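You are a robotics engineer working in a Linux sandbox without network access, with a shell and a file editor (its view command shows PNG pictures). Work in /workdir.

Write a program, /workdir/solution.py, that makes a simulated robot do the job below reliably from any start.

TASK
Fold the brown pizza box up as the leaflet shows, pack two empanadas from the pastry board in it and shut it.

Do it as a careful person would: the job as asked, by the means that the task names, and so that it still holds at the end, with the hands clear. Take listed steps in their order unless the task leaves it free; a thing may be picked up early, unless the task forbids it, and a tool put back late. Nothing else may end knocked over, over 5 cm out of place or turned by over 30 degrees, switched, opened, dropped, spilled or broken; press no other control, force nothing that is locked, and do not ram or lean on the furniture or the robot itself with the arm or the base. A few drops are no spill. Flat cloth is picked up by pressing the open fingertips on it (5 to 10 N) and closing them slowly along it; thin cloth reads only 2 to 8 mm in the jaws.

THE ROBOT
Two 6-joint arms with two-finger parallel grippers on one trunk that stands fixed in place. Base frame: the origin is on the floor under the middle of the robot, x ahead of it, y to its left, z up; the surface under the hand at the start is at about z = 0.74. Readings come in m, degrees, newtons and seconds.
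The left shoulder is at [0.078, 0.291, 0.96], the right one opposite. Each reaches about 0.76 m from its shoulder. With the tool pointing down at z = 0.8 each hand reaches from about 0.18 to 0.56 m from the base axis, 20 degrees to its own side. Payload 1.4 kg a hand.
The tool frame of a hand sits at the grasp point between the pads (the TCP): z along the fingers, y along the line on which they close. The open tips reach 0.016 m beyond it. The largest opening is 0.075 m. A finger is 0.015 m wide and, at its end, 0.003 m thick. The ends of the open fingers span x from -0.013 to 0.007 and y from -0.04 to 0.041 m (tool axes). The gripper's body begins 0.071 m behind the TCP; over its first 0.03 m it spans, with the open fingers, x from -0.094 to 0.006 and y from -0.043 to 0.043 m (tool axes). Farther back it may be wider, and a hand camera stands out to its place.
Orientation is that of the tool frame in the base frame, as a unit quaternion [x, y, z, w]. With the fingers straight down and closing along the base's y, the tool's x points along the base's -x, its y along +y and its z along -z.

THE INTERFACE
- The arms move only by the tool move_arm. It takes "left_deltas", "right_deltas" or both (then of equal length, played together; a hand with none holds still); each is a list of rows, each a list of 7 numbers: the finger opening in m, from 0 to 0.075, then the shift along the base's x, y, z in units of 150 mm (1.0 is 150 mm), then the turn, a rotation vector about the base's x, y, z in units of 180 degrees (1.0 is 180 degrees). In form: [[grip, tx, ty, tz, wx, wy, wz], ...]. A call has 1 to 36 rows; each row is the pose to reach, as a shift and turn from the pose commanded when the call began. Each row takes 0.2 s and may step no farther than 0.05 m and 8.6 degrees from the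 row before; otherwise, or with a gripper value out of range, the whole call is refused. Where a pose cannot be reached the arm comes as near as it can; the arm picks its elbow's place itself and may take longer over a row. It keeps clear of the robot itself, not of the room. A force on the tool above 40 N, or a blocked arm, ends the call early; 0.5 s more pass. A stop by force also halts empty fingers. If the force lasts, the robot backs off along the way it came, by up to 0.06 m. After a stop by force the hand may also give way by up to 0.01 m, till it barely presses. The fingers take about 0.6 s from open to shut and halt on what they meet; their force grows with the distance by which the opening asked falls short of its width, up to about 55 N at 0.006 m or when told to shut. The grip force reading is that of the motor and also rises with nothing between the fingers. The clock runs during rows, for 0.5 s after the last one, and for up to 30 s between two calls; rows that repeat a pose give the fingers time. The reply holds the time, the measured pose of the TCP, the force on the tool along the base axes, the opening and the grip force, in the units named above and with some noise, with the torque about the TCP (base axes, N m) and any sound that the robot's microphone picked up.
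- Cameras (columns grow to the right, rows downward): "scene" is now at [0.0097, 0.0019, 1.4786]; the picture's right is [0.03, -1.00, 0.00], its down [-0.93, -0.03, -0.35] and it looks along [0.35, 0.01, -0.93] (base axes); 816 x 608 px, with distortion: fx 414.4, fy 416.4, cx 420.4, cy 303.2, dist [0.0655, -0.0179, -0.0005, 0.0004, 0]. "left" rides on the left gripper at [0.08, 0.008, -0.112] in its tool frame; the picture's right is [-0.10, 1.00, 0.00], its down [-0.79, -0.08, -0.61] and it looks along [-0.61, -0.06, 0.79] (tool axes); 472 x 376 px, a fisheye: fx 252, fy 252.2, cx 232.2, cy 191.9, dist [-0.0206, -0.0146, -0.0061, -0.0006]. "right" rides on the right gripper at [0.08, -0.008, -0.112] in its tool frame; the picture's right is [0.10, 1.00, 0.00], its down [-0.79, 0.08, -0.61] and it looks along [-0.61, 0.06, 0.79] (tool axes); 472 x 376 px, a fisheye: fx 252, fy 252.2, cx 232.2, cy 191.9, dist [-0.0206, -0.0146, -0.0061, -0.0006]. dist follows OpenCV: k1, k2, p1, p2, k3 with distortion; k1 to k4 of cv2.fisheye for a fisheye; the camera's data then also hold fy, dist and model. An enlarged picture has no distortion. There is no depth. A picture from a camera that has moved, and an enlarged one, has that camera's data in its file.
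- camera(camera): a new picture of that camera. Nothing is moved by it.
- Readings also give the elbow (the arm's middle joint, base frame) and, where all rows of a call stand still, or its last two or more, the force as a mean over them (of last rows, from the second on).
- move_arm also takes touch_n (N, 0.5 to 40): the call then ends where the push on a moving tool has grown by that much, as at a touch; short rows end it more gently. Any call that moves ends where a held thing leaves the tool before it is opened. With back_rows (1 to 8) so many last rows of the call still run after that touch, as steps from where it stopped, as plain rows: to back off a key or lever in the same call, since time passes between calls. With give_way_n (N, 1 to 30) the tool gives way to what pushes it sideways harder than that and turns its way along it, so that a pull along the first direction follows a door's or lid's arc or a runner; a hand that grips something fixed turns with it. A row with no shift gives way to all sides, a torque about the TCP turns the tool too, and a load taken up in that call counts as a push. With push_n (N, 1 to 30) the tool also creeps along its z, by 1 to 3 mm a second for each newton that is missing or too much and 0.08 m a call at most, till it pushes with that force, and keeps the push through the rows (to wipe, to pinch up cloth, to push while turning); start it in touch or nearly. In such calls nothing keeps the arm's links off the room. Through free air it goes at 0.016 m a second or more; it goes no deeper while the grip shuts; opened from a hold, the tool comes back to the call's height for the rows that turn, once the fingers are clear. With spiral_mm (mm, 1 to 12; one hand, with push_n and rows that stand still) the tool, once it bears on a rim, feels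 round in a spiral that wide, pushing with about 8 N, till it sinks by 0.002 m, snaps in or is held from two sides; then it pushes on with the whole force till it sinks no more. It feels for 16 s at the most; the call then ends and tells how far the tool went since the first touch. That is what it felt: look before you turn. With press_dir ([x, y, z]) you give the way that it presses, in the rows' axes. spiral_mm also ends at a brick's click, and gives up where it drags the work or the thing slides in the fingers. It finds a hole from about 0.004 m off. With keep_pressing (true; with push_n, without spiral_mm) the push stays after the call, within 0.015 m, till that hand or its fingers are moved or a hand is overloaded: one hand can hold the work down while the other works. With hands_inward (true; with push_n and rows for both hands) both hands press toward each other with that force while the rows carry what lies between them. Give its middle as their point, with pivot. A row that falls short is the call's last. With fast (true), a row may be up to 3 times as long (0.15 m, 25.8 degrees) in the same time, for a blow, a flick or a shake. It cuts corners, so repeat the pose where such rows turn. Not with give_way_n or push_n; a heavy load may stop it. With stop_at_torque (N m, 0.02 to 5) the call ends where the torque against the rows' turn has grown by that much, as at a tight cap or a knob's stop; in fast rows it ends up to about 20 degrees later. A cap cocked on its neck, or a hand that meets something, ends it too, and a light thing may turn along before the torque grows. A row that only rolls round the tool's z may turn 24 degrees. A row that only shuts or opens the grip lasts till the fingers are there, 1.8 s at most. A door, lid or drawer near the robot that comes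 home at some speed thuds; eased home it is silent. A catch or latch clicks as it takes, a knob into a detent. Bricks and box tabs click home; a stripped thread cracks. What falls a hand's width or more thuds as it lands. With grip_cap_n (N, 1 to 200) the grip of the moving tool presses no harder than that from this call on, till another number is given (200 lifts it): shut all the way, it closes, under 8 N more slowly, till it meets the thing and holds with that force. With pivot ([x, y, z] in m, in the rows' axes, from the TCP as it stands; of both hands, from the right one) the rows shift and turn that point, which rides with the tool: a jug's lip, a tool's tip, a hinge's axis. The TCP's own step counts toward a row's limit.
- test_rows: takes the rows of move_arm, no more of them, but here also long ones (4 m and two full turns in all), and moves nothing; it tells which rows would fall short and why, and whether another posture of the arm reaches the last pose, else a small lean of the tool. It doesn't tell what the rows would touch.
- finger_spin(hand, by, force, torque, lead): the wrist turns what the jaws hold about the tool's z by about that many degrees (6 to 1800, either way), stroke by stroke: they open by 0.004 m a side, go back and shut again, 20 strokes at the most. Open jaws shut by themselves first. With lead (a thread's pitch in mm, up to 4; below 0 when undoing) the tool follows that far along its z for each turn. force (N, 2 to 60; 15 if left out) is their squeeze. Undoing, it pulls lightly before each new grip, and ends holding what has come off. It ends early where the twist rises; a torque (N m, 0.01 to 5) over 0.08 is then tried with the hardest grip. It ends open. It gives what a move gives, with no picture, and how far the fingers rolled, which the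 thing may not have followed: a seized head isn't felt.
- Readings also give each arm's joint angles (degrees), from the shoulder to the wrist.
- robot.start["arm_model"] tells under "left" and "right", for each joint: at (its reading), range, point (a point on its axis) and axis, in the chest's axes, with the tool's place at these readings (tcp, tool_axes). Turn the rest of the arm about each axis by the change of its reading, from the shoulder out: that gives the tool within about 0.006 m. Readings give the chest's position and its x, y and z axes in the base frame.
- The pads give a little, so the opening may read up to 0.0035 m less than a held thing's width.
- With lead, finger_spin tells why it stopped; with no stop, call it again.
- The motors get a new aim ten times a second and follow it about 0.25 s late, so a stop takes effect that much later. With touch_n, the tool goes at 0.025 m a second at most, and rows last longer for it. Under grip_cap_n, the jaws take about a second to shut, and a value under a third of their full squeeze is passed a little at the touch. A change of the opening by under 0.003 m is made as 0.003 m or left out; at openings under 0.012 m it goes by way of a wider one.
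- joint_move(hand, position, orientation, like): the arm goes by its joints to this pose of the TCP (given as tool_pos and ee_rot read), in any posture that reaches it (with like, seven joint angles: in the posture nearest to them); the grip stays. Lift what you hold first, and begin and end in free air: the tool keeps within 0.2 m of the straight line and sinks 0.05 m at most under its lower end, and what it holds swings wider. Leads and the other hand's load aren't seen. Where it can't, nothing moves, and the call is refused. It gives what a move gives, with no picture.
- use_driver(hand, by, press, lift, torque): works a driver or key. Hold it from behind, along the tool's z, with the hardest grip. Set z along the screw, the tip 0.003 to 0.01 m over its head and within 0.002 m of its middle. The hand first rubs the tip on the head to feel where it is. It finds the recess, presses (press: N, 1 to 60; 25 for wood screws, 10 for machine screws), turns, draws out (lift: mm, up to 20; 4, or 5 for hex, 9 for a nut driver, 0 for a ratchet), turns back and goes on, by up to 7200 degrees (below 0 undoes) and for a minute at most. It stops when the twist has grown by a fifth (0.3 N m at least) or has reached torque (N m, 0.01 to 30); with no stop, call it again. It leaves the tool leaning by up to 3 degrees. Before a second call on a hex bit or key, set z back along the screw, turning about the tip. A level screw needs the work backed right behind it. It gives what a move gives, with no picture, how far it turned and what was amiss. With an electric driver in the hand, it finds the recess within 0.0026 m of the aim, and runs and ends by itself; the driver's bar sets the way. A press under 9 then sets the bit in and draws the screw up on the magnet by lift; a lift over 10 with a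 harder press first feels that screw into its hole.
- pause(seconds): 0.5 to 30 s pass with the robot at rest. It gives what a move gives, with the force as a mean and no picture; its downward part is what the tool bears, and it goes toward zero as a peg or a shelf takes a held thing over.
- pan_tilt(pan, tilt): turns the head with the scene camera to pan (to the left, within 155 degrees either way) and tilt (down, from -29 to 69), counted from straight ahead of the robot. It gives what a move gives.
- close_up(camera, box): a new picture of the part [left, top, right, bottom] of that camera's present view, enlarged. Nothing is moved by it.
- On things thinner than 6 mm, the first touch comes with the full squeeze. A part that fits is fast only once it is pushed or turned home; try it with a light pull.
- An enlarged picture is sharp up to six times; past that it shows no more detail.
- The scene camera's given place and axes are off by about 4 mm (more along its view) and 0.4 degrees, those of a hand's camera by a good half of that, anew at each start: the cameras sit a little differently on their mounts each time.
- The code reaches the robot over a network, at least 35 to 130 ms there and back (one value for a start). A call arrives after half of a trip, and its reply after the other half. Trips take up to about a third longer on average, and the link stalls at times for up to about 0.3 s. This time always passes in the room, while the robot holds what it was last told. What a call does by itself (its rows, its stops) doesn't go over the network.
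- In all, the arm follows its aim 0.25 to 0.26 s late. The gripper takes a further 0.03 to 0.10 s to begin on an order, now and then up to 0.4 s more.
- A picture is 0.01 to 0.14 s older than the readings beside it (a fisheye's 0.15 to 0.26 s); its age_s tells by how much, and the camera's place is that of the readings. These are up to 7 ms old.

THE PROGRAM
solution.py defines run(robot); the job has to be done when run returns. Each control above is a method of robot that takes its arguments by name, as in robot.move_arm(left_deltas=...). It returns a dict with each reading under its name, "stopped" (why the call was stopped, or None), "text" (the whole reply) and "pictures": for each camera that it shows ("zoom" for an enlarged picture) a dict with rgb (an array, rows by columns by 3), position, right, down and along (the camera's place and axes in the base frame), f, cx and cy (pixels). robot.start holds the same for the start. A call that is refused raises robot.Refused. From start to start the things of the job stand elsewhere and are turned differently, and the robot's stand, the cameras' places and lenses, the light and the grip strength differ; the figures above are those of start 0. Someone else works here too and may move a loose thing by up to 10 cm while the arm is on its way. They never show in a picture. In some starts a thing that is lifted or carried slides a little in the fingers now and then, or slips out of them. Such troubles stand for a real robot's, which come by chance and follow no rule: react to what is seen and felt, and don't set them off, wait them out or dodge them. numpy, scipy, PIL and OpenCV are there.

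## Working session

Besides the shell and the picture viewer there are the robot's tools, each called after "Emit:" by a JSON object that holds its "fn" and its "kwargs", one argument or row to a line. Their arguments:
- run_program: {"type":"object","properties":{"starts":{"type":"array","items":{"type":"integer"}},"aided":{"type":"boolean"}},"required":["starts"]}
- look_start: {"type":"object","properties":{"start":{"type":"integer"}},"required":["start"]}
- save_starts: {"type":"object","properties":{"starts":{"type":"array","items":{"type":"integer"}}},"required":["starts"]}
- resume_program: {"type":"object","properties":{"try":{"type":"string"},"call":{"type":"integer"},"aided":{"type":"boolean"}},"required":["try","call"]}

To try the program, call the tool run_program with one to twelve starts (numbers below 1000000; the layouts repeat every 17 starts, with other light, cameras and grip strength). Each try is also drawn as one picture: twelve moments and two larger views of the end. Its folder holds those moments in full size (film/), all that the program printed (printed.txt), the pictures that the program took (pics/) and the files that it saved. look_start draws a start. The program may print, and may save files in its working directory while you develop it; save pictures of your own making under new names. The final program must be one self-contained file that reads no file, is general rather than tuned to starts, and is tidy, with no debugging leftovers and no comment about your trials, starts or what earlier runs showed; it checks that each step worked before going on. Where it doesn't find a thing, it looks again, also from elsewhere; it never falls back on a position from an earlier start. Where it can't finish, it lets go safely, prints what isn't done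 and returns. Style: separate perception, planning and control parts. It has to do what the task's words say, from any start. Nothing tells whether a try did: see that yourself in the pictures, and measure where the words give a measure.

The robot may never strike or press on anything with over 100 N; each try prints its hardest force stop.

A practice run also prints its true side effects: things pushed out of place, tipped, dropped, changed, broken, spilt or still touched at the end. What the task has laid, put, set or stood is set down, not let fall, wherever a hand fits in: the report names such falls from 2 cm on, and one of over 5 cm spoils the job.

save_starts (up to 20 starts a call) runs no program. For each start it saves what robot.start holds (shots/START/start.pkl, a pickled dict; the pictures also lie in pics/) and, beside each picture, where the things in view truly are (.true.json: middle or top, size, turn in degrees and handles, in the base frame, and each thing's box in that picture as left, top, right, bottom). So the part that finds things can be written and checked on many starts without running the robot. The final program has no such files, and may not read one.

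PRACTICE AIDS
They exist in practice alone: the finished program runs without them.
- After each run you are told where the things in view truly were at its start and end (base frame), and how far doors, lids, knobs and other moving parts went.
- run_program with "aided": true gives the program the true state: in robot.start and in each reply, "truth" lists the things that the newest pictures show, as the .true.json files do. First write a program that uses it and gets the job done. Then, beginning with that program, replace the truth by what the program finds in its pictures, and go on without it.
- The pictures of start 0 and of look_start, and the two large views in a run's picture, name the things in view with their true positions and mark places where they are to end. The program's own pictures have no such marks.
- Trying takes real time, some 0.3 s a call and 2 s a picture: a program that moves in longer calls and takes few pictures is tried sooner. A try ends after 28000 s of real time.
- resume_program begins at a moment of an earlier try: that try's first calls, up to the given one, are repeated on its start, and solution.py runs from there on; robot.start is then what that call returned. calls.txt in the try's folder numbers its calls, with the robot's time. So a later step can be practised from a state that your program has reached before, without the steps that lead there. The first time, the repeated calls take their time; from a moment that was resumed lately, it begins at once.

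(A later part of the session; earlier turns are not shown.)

Emit:
{"fn": "run_program", "kwargs": {
  "starts": [35,39,41,44,45,50,36,38],
  "aided": true
}}

```text
start 35: the program ran to its end; ended at 1488 s after 1168 calls; force stops 0; side effects: none; picture: runs/081_start35/film.png
truly, at the start (base frame, m): brown pizza box middle [0.357, 0.154, 0.741], turned 29.0 degrees; empanada middle [0.447, -0.182, 0.769], turned 130.0 degrees; brown pizza box inside top [0.356, 0.156, 0.743], turned 29.0 degrees; empanada middle [0.511, -0.114, 0.769], turned 142.0 degrees; new sieve middle [0.41, -0.46, 0.786], turned -90.0 degrees; ring nut middle [0.31, -0.49, 0.75], turned 180.0 degrees; rusty sieve middle [0.52, -0.38, 0.786], turned -90.0 degrees; brown pizza box left side middle [0.267, 0.104, 0.741], turned to 0.0 degrees (shut 90.0, open 0.0); brown pizza box left back ear middle [0.22, 0.19, 0.741], turned to 0.0 degrees (shut 90.0, open 0.0); brown pizza box back wall middle [0.309, 0.24, 0.741], turned to -0.0 degrees (shut 90.0, open 0.0); brown pizza box front wall middle [0.404, 0.068, 0.741], turned to -0.0 degrees (shut 90.0, open 0.0); brown pizza box left front ear middle [0.315, 0.017, 0.741], turned to -0.0 degrees (shut 90.0, open 0.0); brown pizza box right side middle [0.447, 0.204, 0.741], turned to 0.0 degrees (shut 90.0, open 0.0); brown pizza box wall top middle [0.416, 0.046, 0.741], turned to -0.0 degrees (shut 90.0, open 0.0); brown pizza box right back ear middle [0.4, 0.289, 0.741], turned to 0.0 degrees (shut 90.0, open 0.0); brown pizza box lid middle [0.264, 0.322, 0.741], turned to -0.0 degrees (shut 90.0, open 0.0)
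truly, at the end (base frame, m): brown pizza box middle [0.369, 0.084, 0.741], turned 35.0 degrees; empanada middle [0.391, 0.103, 0.758], turned -53.0 degrees; brown pizza box inside top [0.368, 0.085, 0.743], turned 35.0 degrees; empanada middle [0.339, 0.065, 0.758], turned -51.0 degrees; ring nut middle [0.31, -0.49, 0.75], turned 180.0 degrees; new sieve middle [0.41, -0.46, 0.786], turned -90.0 degrees; brown pizza box lid flap middle [0.272, 0.221, 0.902], turned to 90.6 degrees (shut 90.0, open 0.0); brown pizza box right lid wing middle [0.36, 0.242, 0.842], turned to 64.3 degrees (shut 90.0, open 0.0); brown pizza box lid middle [0.285, 0.203, 0.832], turned to 16.0 degrees (shut 90.0, open 0.0); rusty sieve middle [0.52, -0.38, 0.786], turned -90.0 degrees; brown pizza box left lid wing middle [0.22, 0.145, 0.841], turned to 53.8 degrees (shut 90.0, open 0.0); brown pizza box right back ear middle [0.373, 0.177, 0.763], turned to 88.7 degrees (shut 90.0, open 0.0); brown pizza box back wall middle [0.315, 0.16, 0.756], turned to 42.7 degrees (shut 90.0, open 0.0); brown pizza box left back ear middle [0.278, 0.113, 0.763], turned to 84.9 degrees (shut 90.0, open 0.0); brown pizza box right side middle [0.435, 0.131, 0.763], turned to 89.7 degrees (shut 90.0, open 0.0); pastry board middle [0.479, -0.148, 0.747], turned 137.0 degrees
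truly, parts that move: brown pizza box left side turns from 90 (shut) to 0 (open) degrees: 0 at the start, 0 to 145.3 on the way, 89 at the end; brown pizza box left back ear turns from 90 (shut) to 0 (open) degrees: 0 at the start, -24.5 to 166.1 on the way, 84.9 at the end; brown pizza box back wall turns from 90 (shut) to 0 (open) degrees: -0 at the start, -0.1 to 90.6 on the way, 42.7 at the end; brown pizza box front wall turns from 90 (shut) to 0 (open) degrees: -0 at the start, -0.2 to 91.1 on the way, 89.3 at the end; brown pizza box left front ear turns from 90 (shut) to 0 (open) degrees: -0 at the start, -24.5 to 168.5 on the way, 89.5 at the end; brown pizza box right side turns from 90 (shut) to 0 (open) degrees: 0 at the start, 0 to 159.3 on the way, 89.7 at the end; brown pizza box wall top turns from 90 (shut) to 0 (open) degrees: -0 at the start, -0 to 94.4 on the way, 86.4 at the end; brown pizza box right back ear turns from 90 (shut) to 0 (open) degrees: 0 at the start, -72.7 to 171.9 on the way, 88.7 at the end
Gave up: could not shut the lid. Not done: shut the lid.

start 39: the program ran to its end; ended at 1211 s after 937 calls; force stops 1, the hardest at 53 N; side effects: none; picture: runs/081_start39/film.png
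truly, at the start (base frame, m): brown pizza box middle [0.465, 0.065, 0.741], turned -13.0 degrees; empanada middle [0.547, -0.222, 0.769], turned -75.0 degrees; brown pizza box inside top [0.466, 0.067, 0.743], turned -13.0 degrees; empanada middle [0.639, -0.206, 0.769], turned -87.0 degrees; brown pizza box left lid wing middle [0.418, 0.275, 0.741], turned to 0.0 degrees (shut 90.0, open 0.0); brown pizza box lid flap middle [0.529, 0.338, 0.741], turned to 0.0 degrees (shut 90.0, open 0.0); ring nut middle [0.41, -0.49, 0.75], turned 180.0 degrees; brown pizza box lid middle [0.509, 0.252, 0.741], turned to 0.0 degrees (shut 90.0, open 0.0); brown pizza box left back ear middle [0.387, 0.184, 0.741], turned to 0.0 degrees (shut 90.0, open 0.0); new sieve middle [0.51, -0.46, 0.786], turned -90.0 degrees; brown pizza box back wall middle [0.488, 0.161, 0.741], turned to -0.0 degrees (shut 90.0, open 0.0); brown pizza box right lid wing middle [0.6, 0.233, 0.741], turned to 0.0 degrees (shut 90.0, open 0.0); brown pizza box left side middle [0.365, 0.089, 0.741], turned to 0.0 degrees (shut 90.0, open 0.0)
truly, at the end (base frame, m): brown pizza box middle [0.435, 0.075, 0.741], turned -3.0 degrees; empanada middle [0.462, 0.076, 0.758], turned 92.0 degrees; brown pizza box inside top [0.435, 0.077, 0.743], turned -3.0 degrees; empanada middle [0.639, -0.206, 0.769], turned -87.0 degrees; brown pizza box lid flap middle [0.445, 0.304, 0.848], turned to 91.8 degrees (shut 90.0, open 0.0); brown pizza box left lid wing middle [0.356, 0.251, 0.811], turned to 52.5 degrees (shut 90.0, open 0.0); ring nut middle [0.41, -0.49, 0.75], turned 180.0 degrees; new sieve middle [0.51, -0.46, 0.786], turned -90.0 degrees; brown pizza box lid middle [0.443, 0.251, 0.798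], turned to -0.2 degrees (shut 90.0, open 0.0); brown pizza box right lid wing middle [0.53, 0.243, 0.811], turned to 51.5 degrees (shut 90.0, open 0.0); brown pizza box left back ear middle [0.381, 0.151, 0.763], turned to 89.1 degrees (shut 90.0, open 0.0); brown pizza box back wall middle [0.439, 0.171, 0.752], turned to 29.8 degrees (shut 90.0, open 0.0); rusty sieve middle [0.62, -0.38, 0.786], turned -90.0 degrees; brown pizza box left side middle [0.354, 0.079, 0.763], turned to 90.2 degrees (shut 90.0, open 0.0); brown pizza box right back ear middle [0.496, 0.146, 0.763], turned to 88.8 degrees (shut 90.0, open 0.0)
truly, parts that move: brown pizza box left lid wing turns from 90 (shut) to 0 (open) degrees: 0 at the start, 0 to 106.2 on the way, 52.5 at the end; brown pizza box lid flap turns from 90 (shut) to 0 (open) degrees: 0 at the start, 0 to 172 on the way, 91.8 at the end; brown pizza box lid turns from 90 (shut) to 0 (open) degrees: 0 at the start, -1.9 to 6.1 on the way, -0.2 at the end; brown pizza box left back ear turns from 90 (shut) to 0 (open) degrees: 0 at the start, -78 to 172 on the way, 89.1 at the end; brown pizza box back wall turns from 90 (shut) to 0 (open) degrees: -0 at the start, -0.5 to 80.9 on the way, 29.8 at the end; brown pizza box right lid wing turns from 90 (shut) to 0 (open) degrees: 0 at the start, 0 to 105 on the way, 51.5 at the end; brown pizza box left side turns from 90 (shut) to 0 (open) degrees: 0 at the start, 0 to 162.3 on the way, 90.2 at the end; brown pizza box right back ear turns from 90 (shut) to 0 (open) degrees: 0 at the start, -19.2 to 172 on the way, 88.8 at the end
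Gave up: could not pack two empanadas. Not done: pack two empanadas; shut the lid.

start 41: the program ran to its end; ended at 1278 s after 1121 calls; force stops 0; side effects: none; picture: runs/081_start41/film.png
truly, at the start (base frame, m): brown pizza box middle [0.488, 0.172, 0.741], turned 32.0 degrees; empanada middle [0.46, -0.153, 0.769], turned 113.0 degrees; brown pizza box inside top [0.488, 0.173, 0.743], turned 32.0 degrees; empanada middle [0.371, -0.18, 0.769], turned 101.0 degrees; ring nut middle [0.36, -0.54, 0.75], turned 180.0 degrees; brown pizza box left back ear middle [0.35, 0.201, 0.741], turned to 0.0 degrees (shut 90.0, open 0.0); new sieve middle [0.46, -0.51, 0.786], turned -90.0 degrees; brown pizza box left lid wing middle [0.307, 0.288, 0.741], turned to 0.0 degrees (shut 90.0, open 0.0); brown pizza box left side middle [0.401, 0.117, 0.741], turned to 0.0 degrees (shut 90.0, open 0.0); brown pizza box back wall middle [0.437, 0.255, 0.741], turned to -0.0 degrees (shut 90.0, open 0.0); brown pizza box lid middle [0.388, 0.334, 0.741], turned to 0.0 degrees (shut 90.0, open 0.0); brown pizza box left front ear middle [0.453, 0.032, 0.741], turned to -0.0 degrees (shut 90.0, open 0.0); rusty sieve middle [0.57, -0.43, 0.786], turned -90.0 degrees; brown pizza box lid flap middle [0.342, 0.41, 0.741], turned to 0.0 degrees (shut 90.0, open 0.0); brown pizza box front wall middle [0.54, 0.088, 0.741], turned to -0.0 degrees (shut 90.0, open 0.0); brown pizza box right back ear middle [0.525, 0.309, 0.741], turned to 0.0 degrees (shut 90.0, open 0.0)
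truly, at the end (base frame, m): brown pizza box middle [0.402, 0.117, 0.741], turned -5.0 degrees; empanada middle [0.46, -0.153, 0.769], turned 113.0 degrees; brown pizza box inside top [0.403, 0.119, 0.743], turned -5.0 degrees; empanada middle [0.371, -0.18, 0.769], turned 101.0 degrees; ring nut middle [0.36, -0.54, 0.75], turned 180.0 degrees; brown pizza box left lid wing middle [0.325, 0.318, 0.745], turned to 0.1 degrees (shut 90.0, open 0.0); new sieve middle [0.46, -0.51, 0.786], turned -90.0 degrees; brown pizza box lid flap middle [0.425, 0.396, 0.747], turned to -0.0 degrees (shut 90.0, open 0.0); brown pizza box lid middle [0.418, 0.308, 0.745], turned to -0.3 degrees (shut 90.0, open 0.0); brown pizza box left back ear middle [0.348, 0.196, 0.766], turned to 86.8 degrees (shut 90.0, open 0.0); brown pizza box back wall middle [0.41, 0.215, 0.742], turned to 1.7 degrees (shut 90.0, open 0.0); rusty sieve middle [0.57, -0.43, 0.786], turned -90.0 degrees; brown pizza box right lid wing middle [0.511, 0.303, 0.745], turned to 0.1 degrees (shut 90.0, open 0.0); brown pizza box left side middle [0.318, 0.124, 0.763], turned to 81.9 degrees (shut 90.0, open 0.0); brown pizza box right back ear middle [0.47, 0.189, 0.766], turned to 81.1 degrees (shut 90.0, open 0.0); pastry board middle [0.416, -0.167, 0.747], turned 108.0 degrees
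truly, parts that move: brown pizza box left back ear turns from 90 (shut) to 0 (open) degrees: 0 at the start, -28.9 to 170.8 on the way, 86.8 at the end; brown pizza box left lid wing turns from 90 (shut) to 0 (open) degrees: 0 at the start, 0 to 0.2 on the way, 0.1 at the end; brown pizza box left side turns from 90 (shut) to 0 (open) degrees: 0 at the start, 0 to 147.3 on the way, 81.9 at the end; brown pizza box back wall turns from 90 (shut) to 0 (open) degrees: -0 at the start, -0.2 to 21.3 on the way, 1.7 at the end; brown pizza box lid turns from 90 (shut) to 0 (open) degrees: 0 at the start, -0.3 to 0.1 on the way, -0.3 at the end; brown pizza box left front ear turns from 90 (shut) to 0 (open) degrees: -0 at the start, -28.9 to 172 on the way, 90.6 at the end; brown pizza box lid flap turns from 90 (shut) to 0 (open) degrees: 0 at the start, 0 to 0 on the way, -0 at the end; brown pizza box front wall turns from 90 (shut) to 0 (open) degrees: -0 at the start, -0.7 to 95 on the way, 18.8 at the end
Gave up: could not fold the front wall over and click its tabs in. Not done: fold the front wall over and click its tabs in; bend the lid's far wing up; bend the lid's near wing up; bend the lid's flap up; crease the back wall; pack two empanadas; shut the lid.

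start 44: the program ran to its end; ended at 1216 s after 937 calls; force stops 1, the hardest at 52 N; side effects: none; picture: runs/081_start44/film.png
truly, at the start (base frame, m): brown pizza box middle [0.322, 0.086, 0.741], turned 1.0 degrees; empanada middle [0.257, -0.207, 0.769], turned 95.0 degrees; brown pizza box inside top [0.322, 0.087, 0.743], turned 1.0 degrees; empanada middle [0.348, -0.188, 0.769], turned 107.0 degrees; pastry board middle [0.302, -0.197, 0.747], turned 102.0 degrees; brown pizza box back wall middle [0.32, 0.184, 0.741], turned to -0.0 degrees (shut 90.0, open 0.0); brown pizza box right back ear middle [0.423, 0.186, 0.741], turned to 0.0 degrees (shut 90.0, open 0.0); brown pizza box right side middle [0.425, 0.088, 0.741], turned to 0.0 degrees (shut 90.0, open 0.0); rusty sieve middle [0.42, -0.33, 0.786], turned -90.0 degrees; brown pizza box inner wall middle [0.326, -0.062, 0.741], turned to 0.0 degrees (shut 90.0, open 0.0); brown pizza box lid middle [0.317, 0.277, 0.741], turned to 0.0 degrees (shut 90.0, open 0.0); brown pizza box right lid wing middle [0.411, 0.282, 0.741], turned to 0.0 degrees (shut 90.0, open 0.0); brown pizza box wall top middle [0.325, -0.037, 0.741], turned to -0.0 degrees (shut 90.0, open 0.0); brown pizza box left back ear middle [0.217, 0.181, 0.741], turned to 0.0 degrees (shut 90.0, open 0.0); leaflet middle [0.593, 0.151, 0.873], turned -93.0 degrees; brown pizza box left side middle [0.219, 0.083, 0.741], turned to 0.0 degrees (shut 90.0, open 0.0)
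truly, at the end (base frame, m): brown pizza box middle [0.364, 0.076, 0.741], turned -5.0 degrees; empanada middle [0.393, 0.067, 0.758], turned -98.0 degrees; brown pizza box inside top [0.364, 0.077, 0.743], turned -5.0 degrees; empanada middle [0.332, 0.081, 0.758], turned 85.0 degrees; new sieve middle [0.31, -0.41, 0.786], turned -90.0 degrees; ring nut middle [0.21, -0.44, 0.75], turned 180.0 degrees; brown pizza box lid flap middle [0.384, 0.309, 0.842], turned to 91.2 degrees (shut 90.0, open 0.0); brown pizza box left lid wing middle [0.294, 0.257, 0.808], turned to 60.3 degrees (shut 90.0, open 0.0); rusty sieve middle [0.42, -0.33, 0.786], turned -90.0 degrees; brown pizza box lid middle [0.38, 0.254, 0.794], turned to -0.7 degrees (shut 90.0, open 0.0); brown pizza box right lid wing middle [0.466, 0.243, 0.807], turned to 51.6 degrees (shut 90.0, open 0.0); pastry board middle [0.302, -0.197, 0.747], turned 102.0 degrees; brown pizza box left back ear middle [0.313, 0.154, 0.763], turned to 88.0 degrees (shut 90.0, open 0.0); brown pizza box back wall middle [0.372, 0.171, 0.752], turned to 27.9 degrees (shut 90.0, open 0.0); scrap tray middle [0.31, -0.75, 0.755], turned -90.0 degrees; brown pizza box right back ear middle [0.428, 0.146, 0.763], turned to 84.7 degrees (shut 90.0, open 0.0)
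truly, parts that move: brown pizza box back wall turns from 90 (shut) to 0 (open) degrees: -0 at the start, -0.3 to 83.3 on the way, 27.9 at the end; brown pizza box right back ear turns from 90 (shut) to 0 (open) degrees: 0 at the start, -27.6 to 165.5 on the way, 84.7 at the end; brown pizza box right side turns from 90 (shut) to 0 (open) degrees: 0 at the start, 0 to 146.4 on the way, 89 at the end; brown pizza box inner wall turns from 90 (shut) to 0 (open) degrees: 0 at the start, -0.3 to 107.5 on the way, 90.3 at the end; brown pizza box lid turns from 90 (shut) to 0 (open) degrees: 0 at the start, -0.7 to 6.2 on the way, -0.7 at the end; brown pizza box right lid wing turns from 90 (shut) to 0 (open) degrees: 0 at the start, 0 to 104.9 on the way, 51.6 at the end; brown pizza box wall top turns from 90 (shut) to 0 (open) degrees: -0 at the start, -0 to 90 on the way, 88.8 at the end; brown pizza box left back ear turns from 90 (shut) to 0 (open) degrees: 0 at the start, -25.3 to 171.6 on the way, 88 at the end
Gave up: could not pack two empanadas. Not done: pack two empanadas; shut the lid.

start 45: the program ran to its end; ended at 1572 s after 1183 calls; force stops 1, the hardest at 66 N; side effects: none; picture: runs/081_start45/film.png
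truly, at the start (base frame, m): brown pizza box middle [0.399, 0.126, 0.741], turned 29.0 degrees; empanada middle [0.435, -0.274, 0.769], turned 57.0 degrees; brown pizza box inside top [0.399, 0.128, 0.743], turned 29.0 degrees; empanada middle [0.362, -0.216, 0.769], turned 45.0 degrees; brown pizza box back wall middle [0.351, 0.212, 0.741], turned to -0.0 degrees (shut 90.0, open 0.0); pastry board middle [0.398, -0.245, 0.747], turned 52.0 degrees; brown pizza box left back ear middle [0.262, 0.161, 0.741], turned to 0.0 degrees (shut 90.0, open 0.0); brown pizza box left side middle [0.31, 0.076, 0.741], turned to 0.0 degrees (shut 90.0, open 0.0); brown pizza box right back ear middle [0.441, 0.262, 0.741], turned to 0.0 degrees (shut 90.0, open 0.0); brown pizza box lid middle [0.305, 0.293, 0.741], turned to -0.0 degrees (shut 90.0, open 0.0); brown pizza box right side middle [0.489, 0.177, 0.741], turned to 0.0 degrees (shut 90.0, open 0.0); brown pizza box left lid wing middle [0.223, 0.249, 0.741], turned to 0.0 degrees (shut 90.0, open 0.0); brown pizza box front wall middle [0.448, 0.041, 0.741], turned to -0.0 degrees (shut 90.0, open 0.0); brown pizza box right lid wing middle [0.385, 0.341, 0.741], turned to 0.0 degrees (shut 90.0, open 0.0); brown pizza box left front ear middle [0.359, -0.012, 0.741], turned to -0.0 degrees (shut 90.0, open 0.0); brown pizza box wall top middle [0.46, 0.019, 0.741], turned to -0.0 degrees (shut 90.0, open 0.0)
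truly, at the end (base frame, m): brown pizza box middle [0.374, 0.085, 0.741], turned 31.0 degrees; empanada middle [0.402, 0.098, 0.758], turned 119.0 degrees; brown pizza box inside top [0.373, 0.086, 0.743], turned 31.0 degrees; empanada middle [0.343, 0.073, 0.758], turned 121.0 degrees; brown pizza box lid flap middle [0.295, 0.219, 0.907], turned to 91.2 degrees (shut 90.0, open 0.0); new sieve middle [0.41, -0.51, 0.786], turned -90.0 degrees; ring nut middle [0.31, -0.54, 0.75], turned 180.0 degrees; brown pizza box right lid wing middle [0.384, 0.24, 0.845], turned to 50.6 degrees (shut 90.0, open 0.0); brown pizza box lid middle [0.304, 0.204, 0.836], turned to 16.9 degrees (shut 90.0, open 0.0); rusty sieve middle [0.52, -0.43, 0.786], turned -90.0 degrees; brown pizza box left lid wing middle [0.233, 0.151, 0.844], turned to 49.1 degrees (shut 90.0, open 0.0); pastry board middle [0.398, -0.245, 0.747], turned 52.0 degrees; brown pizza box back wall middle [0.328, 0.163, 0.757], turned to 46.2 degrees (shut 90.0, open 0.0); brown pizza box right back ear middle [0.386, 0.177, 0.763], turned to 89.5 degrees (shut 90.0, open 0.0); brown pizza box left back ear middle [0.288, 0.119, 0.763], turned to 89.5 degrees (shut 90.0, open 0.0); brown pizza box right side middle [0.445, 0.126, 0.763], turned to 89.6 degrees (shut 90.0, open 0.0)
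truly, parts that move: brown pizza box back wall turns from 90 (shut) to 0 (open) degrees: -0 at the start, -0.2 to 90.6 on the way, 46.2 at the end; brown pizza box left back ear turns from 90 (shut) to 0 (open) degrees: 0 at the start, -76.8 to 172 on the way, 89.5 at the end; brown pizza box left side turns from 90 (shut) to 0 (open) degrees: 0 at the start, 0 to 161.9 on the way, 90.5 at the end; brown pizza box right back ear turns from 90 (shut) to 0 (open) degrees: 0 at the start, -39 to 172 on the way, 89.5 at the end; brown pizza box lid turns from 90 (shut) to 0 (open) degrees: -0 at the start, -0.7 to 38.4 on the way, 16.9 at the end; brown pizza box right side turns from 90 (shut) to 0 (open) degrees: 0 at the start, 0 to 149.9 on the way, 89.6 at the end; brown pizza box left lid wing turns from 90 (shut) to 0 (open) degrees: 0 at the start, 0 to 98.5 on the way, 49.1 at the end; brown pizza box front wall turns from 90 (shut) to 0 (open) degrees: -0 at the start, -0.2 to 90.9 on the way, 89.3 at the end
Gave up: could not shut the lid. Not done: shut the lid.

start 50: the program ran to its end; ended at 1471 s after 1140 calls; force stops 1, the hardest at 55 N; side effects: none; picture: runs/081_start50/film.png
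truly, at the start (base frame, m): brown pizza box middle [0.387, 0.152, 0.741], turned -6.0 degrees; empanada middle [0.333, -0.188, 0.769], turned 117.0 degrees; brown pizza box inside top [0.387, 0.153, 0.743], turned -6.0 degrees; empanada middle [0.41, -0.136, 0.769], turned 129.0 degrees; pastry board middle [0.372, -0.162, 0.747], turned 124.0 degrees; rusty sieve middle [0.47, -0.38, 0.786], turned -90.0 degrees; brown pizza box left side middle [0.285, 0.163, 0.741], turned to 0.0 degrees (shut 90.0, open 0.0); brown pizza box left front ear middle [0.274, 0.063, 0.741], turned to -0.0 degrees (shut 90.0, open 0.0); brown pizza box left back ear middle [0.295, 0.26, 0.741], turned to 0.0 degrees (shut 90.0, open 0.0); brown pizza box front wall middle [0.377, 0.054, 0.741], turned to -0.0 degrees (shut 90.0, open 0.0); brown pizza box back wall middle [0.398, 0.249, 0.741], turned to -0.0 degrees (shut 90.0, open 0.0); brown pizza box inner wall middle [0.372, 0.005, 0.741], turned to 0.0 degrees (shut 90.0, open 0.0); brown pizza box wall top middle [0.374, 0.029, 0.741], turned to -0.0 degrees (shut 90.0, open 0.0); new sieve middle [0.36, -0.46, 0.786], turned -90.0 degrees; brown pizza box right side middle [0.49, 0.141, 0.741], turned to 0.0 degrees (shut 90.0, open 0.0); brown pizza box left lid wing middle [0.315, 0.354, 0.741], turned to 0.0 degrees (shut 90.0, open 0.0)
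truly, at the end (base frame, m): brown pizza box middle [0.377, 0.057, 0.741], turned 44.0 degrees; empanada middle [0.395, 0.08, 0.758], turned -48.0 degrees; brown pizza box inside top [0.376, 0.058, 0.743], turned 44.0 degrees; empanada middle [0.351, 0.034, 0.758], turned -45.0 degrees; new sieve middle [0.36, -0.46, 0.786], turned -90.0 degrees; ring nut middle [0.26, -0.49, 0.75], turned 180.0 degrees; rusty sieve middle [0.47, -0.38, 0.786], turned -90.0 degrees; brown pizza box right lid wing middle [0.349, 0.211, 0.845], turned to 48.4 degrees (shut 90.0, open 0.0); brown pizza box lid flap middle [0.268, 0.168, 0.908], turned to 90.8 degrees (shut 90.0, open 0.0); brown pizza box lid middle [0.28, 0.156, 0.837], turned to 17.0 degrees (shut 90.0, open 0.0); pastry board middle [0.372, -0.162, 0.747], turned 124.0 degrees; brown pizza box right back ear middle [0.366, 0.151, 0.763], turned to 86.5 degrees (shut 90.0, open 0.0); brown pizza box left lid wing middle [0.225, 0.088, 0.845], turned to 51.6 degrees (shut 90.0, open 0.0); brown pizza box back wall middle [0.313, 0.123, 0.757], turned to 46.3 degrees (shut 90.0, open 0.0); scrap tray middle [0.36, -0.8, 0.755], turned -90.0 degrees; brown pizza box right side middle [0.436, 0.115, 0.763], turned to 88.9 degrees (shut 90.0, open 0.0)
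truly, parts that move: brown pizza box left side turns from 90 (shut) to 0 (open) degrees: 0 at the start, 0 to 151.2 on the way, 88.9 at the end; brown pizza box left front ear turns from 90 (shut) to 0 (open) degrees: -0 at the start, -43.3 to 165.1 on the way, 89.5 at the end; brown pizza box left back ear turns from 90 (shut) to 0 (open) degrees: 0 at the start, -43.3 to 168.4 on the way, 86.2 at the end; brown pizza box front wall turns from 90 (shut) to 0 (open) degrees: -0 at the start, -0.2 to 90.7 on the way, 89.3 at the end; brown pizza box back wall turns from 90 (shut) to 0 (open) degrees: -0 at the start, -0.6 to 90.6 on the way, 46.3 at the end; brown pizza box inner wall turns from 90 (shut) to 0 (open) degrees: 0 at the start, 0 to 109.6 on the way, 91.7 at the end; brown pizza box wall top turns from 90 (shut) to 0 (open) degrees: -0 at the start, -0 to 98.2 on the way, 87.3 at the end; brown pizza box right side turns from 90 (shut) to 0 (open) degrees: 0 at the start, 0 to 148.5 on the way, 88.9 at the end
Gave up: could not shut the lid. Not done: shut the lid.

start 36: the program ran to its end; ended at 1171 s after 902 calls; force stops 1, the hardest at 57 N; side effects: none; picture: runs/081_start36/film.png
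truly, at the start (base frame, m): brown pizza box middle [0.512, -0.047, 0.741], turned 29.0 degrees; empanada middle [0.444, -0.356, 0.769], turned -159.0 degrees; brown pizza box inside top [0.511, -0.045, 0.743], turned 29.0 degrees; empanada middle [0.401, -0.274, 0.769], turned -147.0 degrees; ring nut middle [0.36, -0.54, 0.75], turned 180.0 degrees; new sieve middle [0.46, -0.51, 0.786], turned -90.0 degrees; brown pizza box lid flap middle [0.375, 0.197, 0.741], turned to 0.0 degrees (shut 90.0, open 0.0); brown pizza box lid middle [0.418, 0.12, 0.741], turned to 0.0 degrees (shut 90.0, open 0.0); brown pizza box right lid wing middle [0.498, 0.168, 0.741], turned to 0.0 degrees (shut 90.0, open 0.0); brown pizza box left lid wing middle [0.336, 0.077, 0.741], turned to 0.0 degrees (shut 90.0, open 0.0); pastry board middle [0.423, -0.315, 0.747], turned -152.0 degrees; scrap tray middle [0.46, -0.85, 0.755], turned -90.0 degrees; rusty sieve middle [0.57, -0.43, 0.786], turned -90.0 degrees; brown pizza box back wall middle [0.464, 0.039, 0.741], turned to -0.0 degrees (shut 90.0, open 0.0); brown pizza box right back ear middle [0.554, 0.089, 0.741], turned to 0.0 degrees (shut 90.0, open 0.0)
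truly, at the end (base frame, m): brown pizza box middle [0.391, 0.122, 0.741], turned 4.0 degrees; empanada middle [0.415, 0.127, 0.758], turned -91.0 degrees; brown pizza box inside top [0.391, 0.123, 0.743], turned 4.0 degrees; empanada middle [0.356, 0.121, 0.758], turned -92.0 degrees; brown pizza box lid flap middle [0.373, 0.356, 0.84], turned to 91.0 degrees (shut 90.0, open 0.0); brown pizza box left lid wing middle [0.292, 0.29, 0.807], turned to 55.6 degrees (shut 90.0, open 0.0); ring nut middle [0.36, -0.54, 0.75], turned 180.0 degrees; brown pizza box lid middle [0.377, 0.3, 0.793], turned to -0.9 degrees (shut 90.0, open 0.0); new sieve middle [0.46, -0.51, 0.786], turned -90.0 degrees; brown pizza box right lid wing middle [0.466, 0.304, 0.805], turned to 46.6 degrees (shut 90.0, open 0.0); pastry board middle [0.423, -0.315, 0.747], turned -152.0 degrees; brown pizza box left back ear middle [0.328, 0.191, 0.763], turned to 88.5 degrees (shut 90.0, open 0.0); brown pizza box back wall middle [0.384, 0.217, 0.751], turned to 27.4 degrees (shut 90.0, open 0.0); rusty sieve middle [0.57, -0.43, 0.786], turned -90.0 degrees; brown pizza box right back ear middle [0.443, 0.2, 0.763], turned to 86.8 degrees (shut 90.0, open 0.0); brown pizza box left side middle [0.31, 0.115, 0.763], turned to 89.3 degrees (shut 90.0, open 0.0)
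truly, parts that move: brown pizza box lid flap turns from 90 (shut) to 0 (open) degrees: 0 at the start, 0 to 172 on the way, 91 at the end; brown pizza box lid turns from 90 (shut) to 0 (open) degrees: 0 at the start, -0.9 to 6.9 on the way, -0.9 at the end; brown pizza box right lid wing turns from 90 (shut) to 0 (open) degrees: 0 at the start, 0 to 94.8 on the way, 46.6 at the end; brown pizza box left lid wing turns from 90 (shut) to 0 (open) degrees: 0 at the start, 0 to 111.6 on the way, 55.6 at the end; brown pizza box back wall turns from 90 (shut) to 0 (open) degrees: -0 at the start, -0.1 to 82.3 on the way, 27.4 at the end; brown pizza box right back ear turns from 90 (shut) to 0 (open) degrees: 0 at the start, -28.7 to 169 on the way, 86.8 at the end; brown pizza box left front ear turns from 90 (shut) to 0 (open) degrees: -0 at the start, -33.3 to 171.7 on the way, 89.5 at the end; brown pizza box left back ear turns from 90 (shut) to 0 (open) degrees: 0 at the start, -33.3 to 172 on the way, 88.5 at the end
Gave up: could not pack two empanadas. Not done: pack two empanadas; shut the lid.

start 38: the program ran to its end; ended at 1200 s after 945 calls; force stops 0; side effects: none; picture: runs/081_start38/film.png
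truly, at the start (base frame, m): brown pizza box middle [0.274, 0.017, 0.741], turned -13.0 degrees; empanada middle [0.252, -0.275, 0.769], turned -106.0 degrees; brown pizza box inside top [0.274, 0.019, 0.743], turned -13.0 degrees; empanada middle [0.339, -0.309, 0.769], turned -118.0 degrees; pastry board middle [0.295, -0.292, 0.747], turned -111.0 degrees; brown pizza box back wall middle [0.296, 0.113, 0.741], turned to -0.0 degrees (shut 90.0, open 0.0); brown pizza box left side middle [0.173, 0.04, 0.741], turned to 0.0 degrees (shut 90.0, open 0.0); brown pizza box right side middle [0.375, -0.006, 0.741], turned to 0.0 degrees (shut 90.0, open 0.0); brown pizza box front wall middle [0.252, -0.079, 0.741], turned to -0.0 degrees (shut 90.0, open 0.0); brown pizza box left back ear middle [0.195, 0.135, 0.741], turned to 0.0 degrees (shut 90.0, open 0.0); brown pizza box right back ear middle [0.396, 0.09, 0.741], turned to 0.0 degrees (shut 90.0, open 0.0); brown pizza box wall top middle [0.247, -0.103, 0.741], turned to -0.0 degrees (shut 90.0, open 0.0); brown pizza box left front ear middle [0.151, -0.058, 0.741], turned to -0.0 degrees (shut 90.0, open 0.0); brown pizza box right front ear middle [0.352, -0.103, 0.741], turned to -0.0 degrees (shut 90.0, open 0.0); brown pizza box inner wall middle [0.241, -0.127, 0.741], turned to 0.0 degrees (shut 90.0, open 0.0); brown pizza box lid middle [0.316, 0.204, 0.741], turned to 0.0 degrees (shut 90.0, open 0.0)
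truly, at the end (base frame, m): brown pizza box middle [0.324, 0.142, 0.741], turned -15.0 degrees; empanada middle [0.406, -0.002, 0.752], turned 28.0 degrees; brown pizza box inside top [0.324, 0.143, 0.743], turned -15.0 degrees; empanada middle [0.252, -0.275, 0.769], turned -106.0 degrees; brown pizza box lid flap middle [0.385, 0.368, 0.842], turned to 89.9 degrees (shut 90.0, open 0.0); brown pizza box left lid wing middle [0.285, 0.334, 0.806], turned to 50.0 degrees (shut 90.0, open 0.0); new sieve middle [0.31, -0.56, 0.786], turned -90.0 degrees; rusty sieve middle [0.42, -0.48, 0.786], turned -90.0 degrees; brown pizza box lid middle [0.371, 0.314, 0.794], turned to -0.8 degrees (shut 90.0, open 0.0); ring nut middle [0.21, -0.59, 0.75], turned -180.0 degrees; pastry board middle [0.295, -0.292, 0.747], turned -111.0 degrees; brown pizza box right lid wing middle [0.453, 0.288, 0.807], turned to 55.0 degrees (shut 90.0, open 0.0); brown pizza box left back ear middle [0.288, 0.228, 0.763], turned to 87.5 degrees (shut 90.0, open 0.0); brown pizza box back wall middle [0.349, 0.234, 0.752], turned to 27.7 degrees (shut 90.0, open 0.0); brown pizza box left side middle [0.245, 0.163, 0.763], turned to 89.3 degrees (shut 90.0, open 0.0); brown pizza box right back ear middle [0.399, 0.199, 0.763], turned to 86.2 degrees (shut 90.0, open 0.0)
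truly, parts that move: brown pizza box back wall turns from 90 (shut) to 0 (open) degrees: -0 at the start, -0.1 to 81.4 on the way, 27.7 at the end; brown pizza box left side turns from 90 (shut) to 0 (open) degrees: 0 at the start, 0 to 155.2 on the way, 89.3 at the end; brown pizza box right side turns from 90 (shut) to 0 (open) degrees: 0 at the start, 0 to 149.1 on the way, 89.3 at the end; brown pizza box front wall turns from 90 (shut) to 0 (open) degrees: -0 at the start, -0.1 to 90.7 on the way, 89.3 at the end; brown pizza box left back ear turns from 90 (shut) to 0 (open) degrees: 0 at the start, -56.8 to 171 on the way, 87.5 at the end; brown pizza box right back ear turns from 90 (shut) to 0 (open) degrees: 0 at the start, -36.1 to 169.1 on the way, 86.2 at the end; brown pizza box wall top turns from 90 (shut) to 0 (open) degrees: -0 at the start, -0.3 to 97.9 on the way, 91.6 at the end; brown pizza box left front ear turns from 90 (shut) to 0 (open) degrees: -0 at the start, -56.8 to 172 on the way, 89.5 at the end
Gave up: could not pack two empanadas. Not done: pack two empanadas; shut the lid.
```

```bash
cd /workdir
python3 dev/lg.py '081_start50' | cut -c1-150; for s in 35 39 41 44 45 36 38; do echo == $s; grep -h "SETBACK\|STOP\|PIN" runs/081_start$s/log.txt | sed 's/^\([0-9]*\) [0-9]*s /\1 /; s/SETBACK//; s/pack two empanadas/P:/; s/fold the front wall over and click its tabs in/W:/' | cut -c1-80 | awk '{k=$0; sub(/^[0-9]* /,"",k); if(k!=p) print; p=k}' | tr '\n' ';'; echo; done
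```

```text
== 081_start50
 RELOC@9[370 150 15]
130 raise far side: FirstLiftL FS:23/13!;
148 raise far side: SweepL+HoldR FS:87/86 FFE:-16/? FBE:-17/-16;
197 raise near side: FirstLiftL NS:17/14;
211 raise near side: SweepR+HoldL NS:86/? NFE:-32/? NBE:-28/-31;
258 fold near back ear in: RELOC@260[370 150 15] EarFoldL+HoldR NBE:88/86 NS:80/80;
302 fold near front ear in: EarFoldR+HoldL NFE:87/? NS:76/77;
329 fold far back ear in: EarFoldL+HoldR FBE:86/86 FS:80/?;
356 fold far front ear in: RELOC@358[370 150 -5] EarFoldL+HoldR FFE:90/? FS:81/?;
400 straighten far side: StraightenL+HoldR FS:88/?;
419 straighten near side: StraightenL+HoldR NS:86/87;
438 fold front wall over a: FirstLiftL IW:10/2!;
456 fold front wall over a: FirstLiftL IW:15/4!;
474 fold front wall over a: FirstLiftL IW:19/5!;
492 fold front wall over a: FrontWallR+HoldL STOP@539 SB@539(the commanded pose is now the measured one) W:90/? WT:83/? IW:106/?;
551 bend lid's far wing up: FirstLiftL FW:26/19!;
569 bend lid's far wing up: CurlL FW:18/19; FW:26/30;
591 bend lid's far wing up: CurlL FW:29/30; FW:46/48;
613 bend lid's near wing u: FirstLiftL NW:23/21;
629 bend lid's near wing u: CurlL NW:21/21; NW:34/34;
649 bend lid's near wing u: CurlL NW:34/34; NW:52/52;
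667 bend lid's flap up: FirstLiftL FL:10/13;
685 bend lid's flap up: CurlL FL:10/13; FL:24/27;
707 bend lid's flap up: CurlL FL:25/27; lost@729 SB@729( lid's flap up the box is not where it was) FL:82/82;
733 bend lid's flap up: CurlL FL:84/82; FL:80/92!;
751 crease back wall: RaiseLidL+HoldR STOP@775 BW:26/30 L:5/-1! NW:54/52;
790 pack two empanadas: PlaceR SB@793(empanadas the empanada is not where it was)
797 pack two empanadas: PlaceR
837 pack two empanadas: PlaceR SB@840(empanadas the empanada is not where it was)
844 pack two empanadas: PlaceR
884 shut lid: LidPushL+ChockR BW:42/42 L:16/13 NW:50/52 FW:56/48!;
907 shut lid: LidPushL+ChockR BW:42/44 L:18/15 NW:52/52 FW:48/48;
930 shut lid: RELOC@932[400 60 25] ClampL+ClampR BW:25/38! L:29/13! NW:54/52 FW:46/48;
978 shut lid: LidPushL+ChockR BW:35/45! L:28/16! NW:58/52! FW:48/48;
1001 shut lid: ClampL+ClampR BW:41/40 L:19/15 NW:58/52! FW:66/48!;
1032 shut lid: LidPushL+ChockR BW:50/46 L:16/16 NW:54/52 FW:54/48!;
1055 shut lid: ClampL+ClampR BW:44/43 L:18/16 NW:57/52! FW:58/48!;
1086 shut lid: ClampL+ClampR BW:26/41! L:34/15! NW:60/52! FW:52/48;
1117 shut lid: LidPushL+ChockR BW:43/46 L:20/17 NW:54/52 FW:47/48; END@1140 TRUE BW=46 FBE=86 FFE=90 FS=89 FW=48 FL=91 W=89 IW=92 L=17 NBE=86 NFE=90 N
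== 35
224  raise the near side right hand would fall short: row 4, 5 (row 4: the arm w;787 STOP stopped in row 8 (left hand): the held thing left the tool; the command;795 PIN left [2.3 2.  1.7];800 PIN right [-2.6 -1.8 -5.7];845  P: the empanada is not where it was;
== 39
151  raise the far side the left hand cannot reach;360  raise the near side right hand would fall short: row 7, 8, 9, 10, 11, 12, 1;636 STOP stopped in row 2 (right hand): the force on the tool passed its limit a;636  W: stopped in row 2 (right hand): the force on the tool passed its limit at;641 PIN left [-1.5 -0.4 -6.5];646 PIN right [-1.5  0.4 -4. ];925  P: no empanada is seen within reach;
== 41

== 44
588 STOP stopped in row 2 (right hand): the force on the tool passed its limit a;588  W: stopped in row 2 (right hand): the force on the tool passed its limit at;593 PIN left [-2.5  1.  -3.7];598 PIN right [-2.5  0.2 -5.2];794  bend the lid's flap up the box is not where it was;820 STOP stopped in row 7 (left hand): the held thing left the tool; the command;828 PIN left [-0.6  1.4  2.8];833 PIN right [-1.6 -1.  -4.7];872  P: the empanada is not where it was;935  P: no empanada is seen within reach;
== 45
242  raise the near side right hand would fall short: row 1, 2, 3, 4, 5, 6 (row ;287  raise the near side right hand would fall short: row 11, 12, 13 (row 11: th;507 STOP stopped in row 2 (right hand): the force on the tool passed its limit a;507  W: stopped in row 2 (right hand): the force on the tool passed its limit at;511 PIN left [-3.2  2.4 -3.6];516 PIN right [-0.9 -1.1 -2.3];676  bend the lid's near wing up left hand would fall short: row 2 (row 2: the a;796 STOP stopped in row 8 (left hand): the held thing left the tool; the command;804 PIN left [-0.7  0.4  0.9];809 PIN right [ 2.7 -5.4 -3.3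];
== 36
483  straighten the near side no free way for the right hand;557 STOP stopped in row 2 (right hand): the force on the tool passed its limit a;557  W: stopped in row 2 (right hand): the force on the tool passed its limit at;561 PIN left [-3.9  0.7 -3.4];566 PIN right [-2.3 -1.  -3.1];745  bend the lid's flap up the box is not where it was;788 STOP stopped in row 6 (left hand): the held thing left the tool; the command;796 PIN left [-1.2 -0.   0.3];801 PIN right [-1.6 -1.2 -3.8];850 STOP stopped in row 5 (right hand): the held thing left the tool; the comman;850  P: the empanada slipped;850 PIN left [0. 0. 0.];855 PIN right [ 2.8  1.2 -3. ];894  P: no empanada is seen within reach;
== 38
265  raise the near side right hand would fall short: row 5, 6 (row 5: the arm w;854 STOP stopped in row 8 (left hand): the held thing left the tool; the command;862 PIN left [-1.5 -1.5  0.3];867 PIN right [-2.3  1.1 -3.3];872  P: the empanada is not where it was;914 STOP stopped in row 15 (right hand): the held thing left the tool; the comma;914  P: the empanada slipped;914 PIN left [0. 0. 0.];919 PIN right [-1.3  4.7 -0.2];941  P: no empanada is seen within reach;
```

```bash
cd /workdir; d() { python3 dev/lg.py $1 $2 $3 | cut -c1-${4:-130} | sed 's/FrontWall r //; s/Clamp //; s/LidPush l //'; }; d 081_start50 888 905; d 081_start50 1002 1031;  d 081_start50 518 539
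```

```text
== 081_start50
889 Chock r [-5.2 -86.5 29.7] > [0 -82 32] F [0 0 0] R9 o0 |374,131,-3
892 GLANCE LEFT [361.9 121.7 -3.1] err[-12.1 -9.3 -0.1]
894 [-0.3 259.4 63.4] > [0 258 63] F [0 0 0] R3 o0 |374,131,-3
896 [2.7 78 162.4] > [0 80 162] F [0 -1 0] R5 o0 BW=84 FBE=89 L=8 |372,126,-3
898 [-0.2 7.4 137.5] > [0 7 139] F [0 -1 -2] R4 o0 BW=91 FBE=90 L=35 |372,126,-3
900 [1.3 178.8 200.1] > [0 177 199] F [0 0 0] R8 o0 FBE=86 L=13 |372,126,-3
== 081_start50
1004 GLANCE LEFT [390 58.4 28.2] err[-9 -10.6 0.2]
1007 GLANCE RIGHT [394.6 65.1 27.7] err[-4.4 -3.9 -0.3]
1009 l [116.3 134.5 132.5] > [116 134 131] F [0 0 0] R3 o0 BW=45 |399,69,28
1009 r [-113.2 135.9 136.9] > [-115 134 131] F [0 0 0] R4 o0 |399,69,28
1011 l [42.4 138.7 131.4] > [79 134 131] F [-7 0 0] R8 o0 BW=40 L=15 |383,60,40
1011 r [-43.3 128.4 152.7] > [-79 134 131] F [7 0 0] R8 o0 |383,60,40
1013 l [39.9 88.6 145.2] > [79 85 141] F [-7 -1 0] R7 o0 |383,60,40
1013 r [-27 76.9 171.9] > [-79 85 141] F [7 -1 0] R8 o0 |383,60,40
1015 l [37.9 40.5 134.3] > [79 36 134] F [-7 -1 0] R8 o0 |383,60,40
1015 r [-27.7 27.6 162] > [-79 36 134] F [7 -1 0] R8 o0 |383,60,40
1017 l [37 6 111.2] > [79 0 114] F [-7 0 0] R8 o0 |383,60,40
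1017 r [-27.5 -10.2 144.2] > [-79 0 114] F [7 0 0] R3 o0 |383,60,40
1019 l [35.8 -3.3 99.7] > [79 -9 102] F [-7 -1 -1] R8 o0 |383,60,40
1019 r [-27.7 -18.5 131.8] > [-79 -9 102] F [7 -1 -1] R5 o0 |383,60,40
1021 l [35.1 -9.7 86.7] > [79 -16 90] F [-7 -1 -1] R8 o0 |383,60,40
1021 r [-27.8 -24.6 120.2] > [-79 -16 90] F [7 -1 -1] R3 o0 |383,60,40
1023 l [40.9 -16.6 73.6] > [79 -22 76] F [-6 0 -1] R8 o0 |383,60,40
1023 r [-34.2 -29.1 99.4] > [-79 -22 76] F [6 0 -1] R3 o0 |383,60,40
1025 l [53.2 -21.2 53.5] > [79 -26 59] F [-3 0 -1] R3 o0 |383,60,40
1025 r [-52.6 -29.6 71.3] > [-79 -26 59] F [3 0 -1] R4 o0 |383,60,40
1027 l [96.8 -26.5 120] > [95 -26 119] F [0 0 0] R4 o0 |383,60,40
1027 r [-97.3 -27.6 115.6] > [-95 -26 119] F [0 0 0] R5 o0 |383,60,40
== 081_start50
519 [3.8 -64.8 57.9] > [0 -68 63] F [0 3 -3] R6 o40 FFE=93 IW=22 NFE=92 WT=51 |386,169,-4
521 [3.3 -63.9 48.5] > [0 -70 52] F [0 2 -4] R6 o52 FFE=95 NFE=93 WT=67 |386,169,-4
523 [2.9 -64.7 36.8] > [0 -68 43] F [0 1 -5] R7 o52 FS=89 NS=89 WT=86 |386,169,-4
525 [2.7 -64.3 29] > [0 -66 33] F [0 -1 -5] R12 o46 FFE=93 FS=90 IW=24 NFE=92 NS=90 WT=98 |386,169,-4
527 [2.3 -67.9 20.2] > [0 -65 23] F [0 -3 -4] R7 o36 FFE=92 IW=46 NFE=91 |386,169,-4
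529 [2 -66.6 14.8] > [0 -68 14] F [0 -4 -1] R9 o26 FFE=91 W=90 IW=58 NFE=90 |386,169,-4
531 [2.4 -71.8 15.2] > [0 -73 14] F [0 -2 1] R10 o9 FFE=90 FS=88 IW=110 NS=89 WT=70 |386,169,-4
533 [2 -71.4 16] > [0 -74 15] F [0 -2 -3] R8 o10 W=91 IW=105 WT=75 |386,169,-4
535 TEXT heard: click, click
535 [1.1 -70.3 15.2] > [0 -75 15] F [0 -2 -12] R16 o11 IW=100 WT=80 |386,169,-4
537 [0.9 -70.2 15.1] > [0 -76 16] F [0 -2 -18] R22 o13 FS=89 IW=97 WT=84 |386,169,-4
539 STOP stopped in row 2 (right hand): the force on the tool passed its limit at 55 N (the readings are from after the stop); the
539 SETBACK fold the front wall over and click its tabs in stopped in row 2 (right hand): the force on the tool passed its limit a
```

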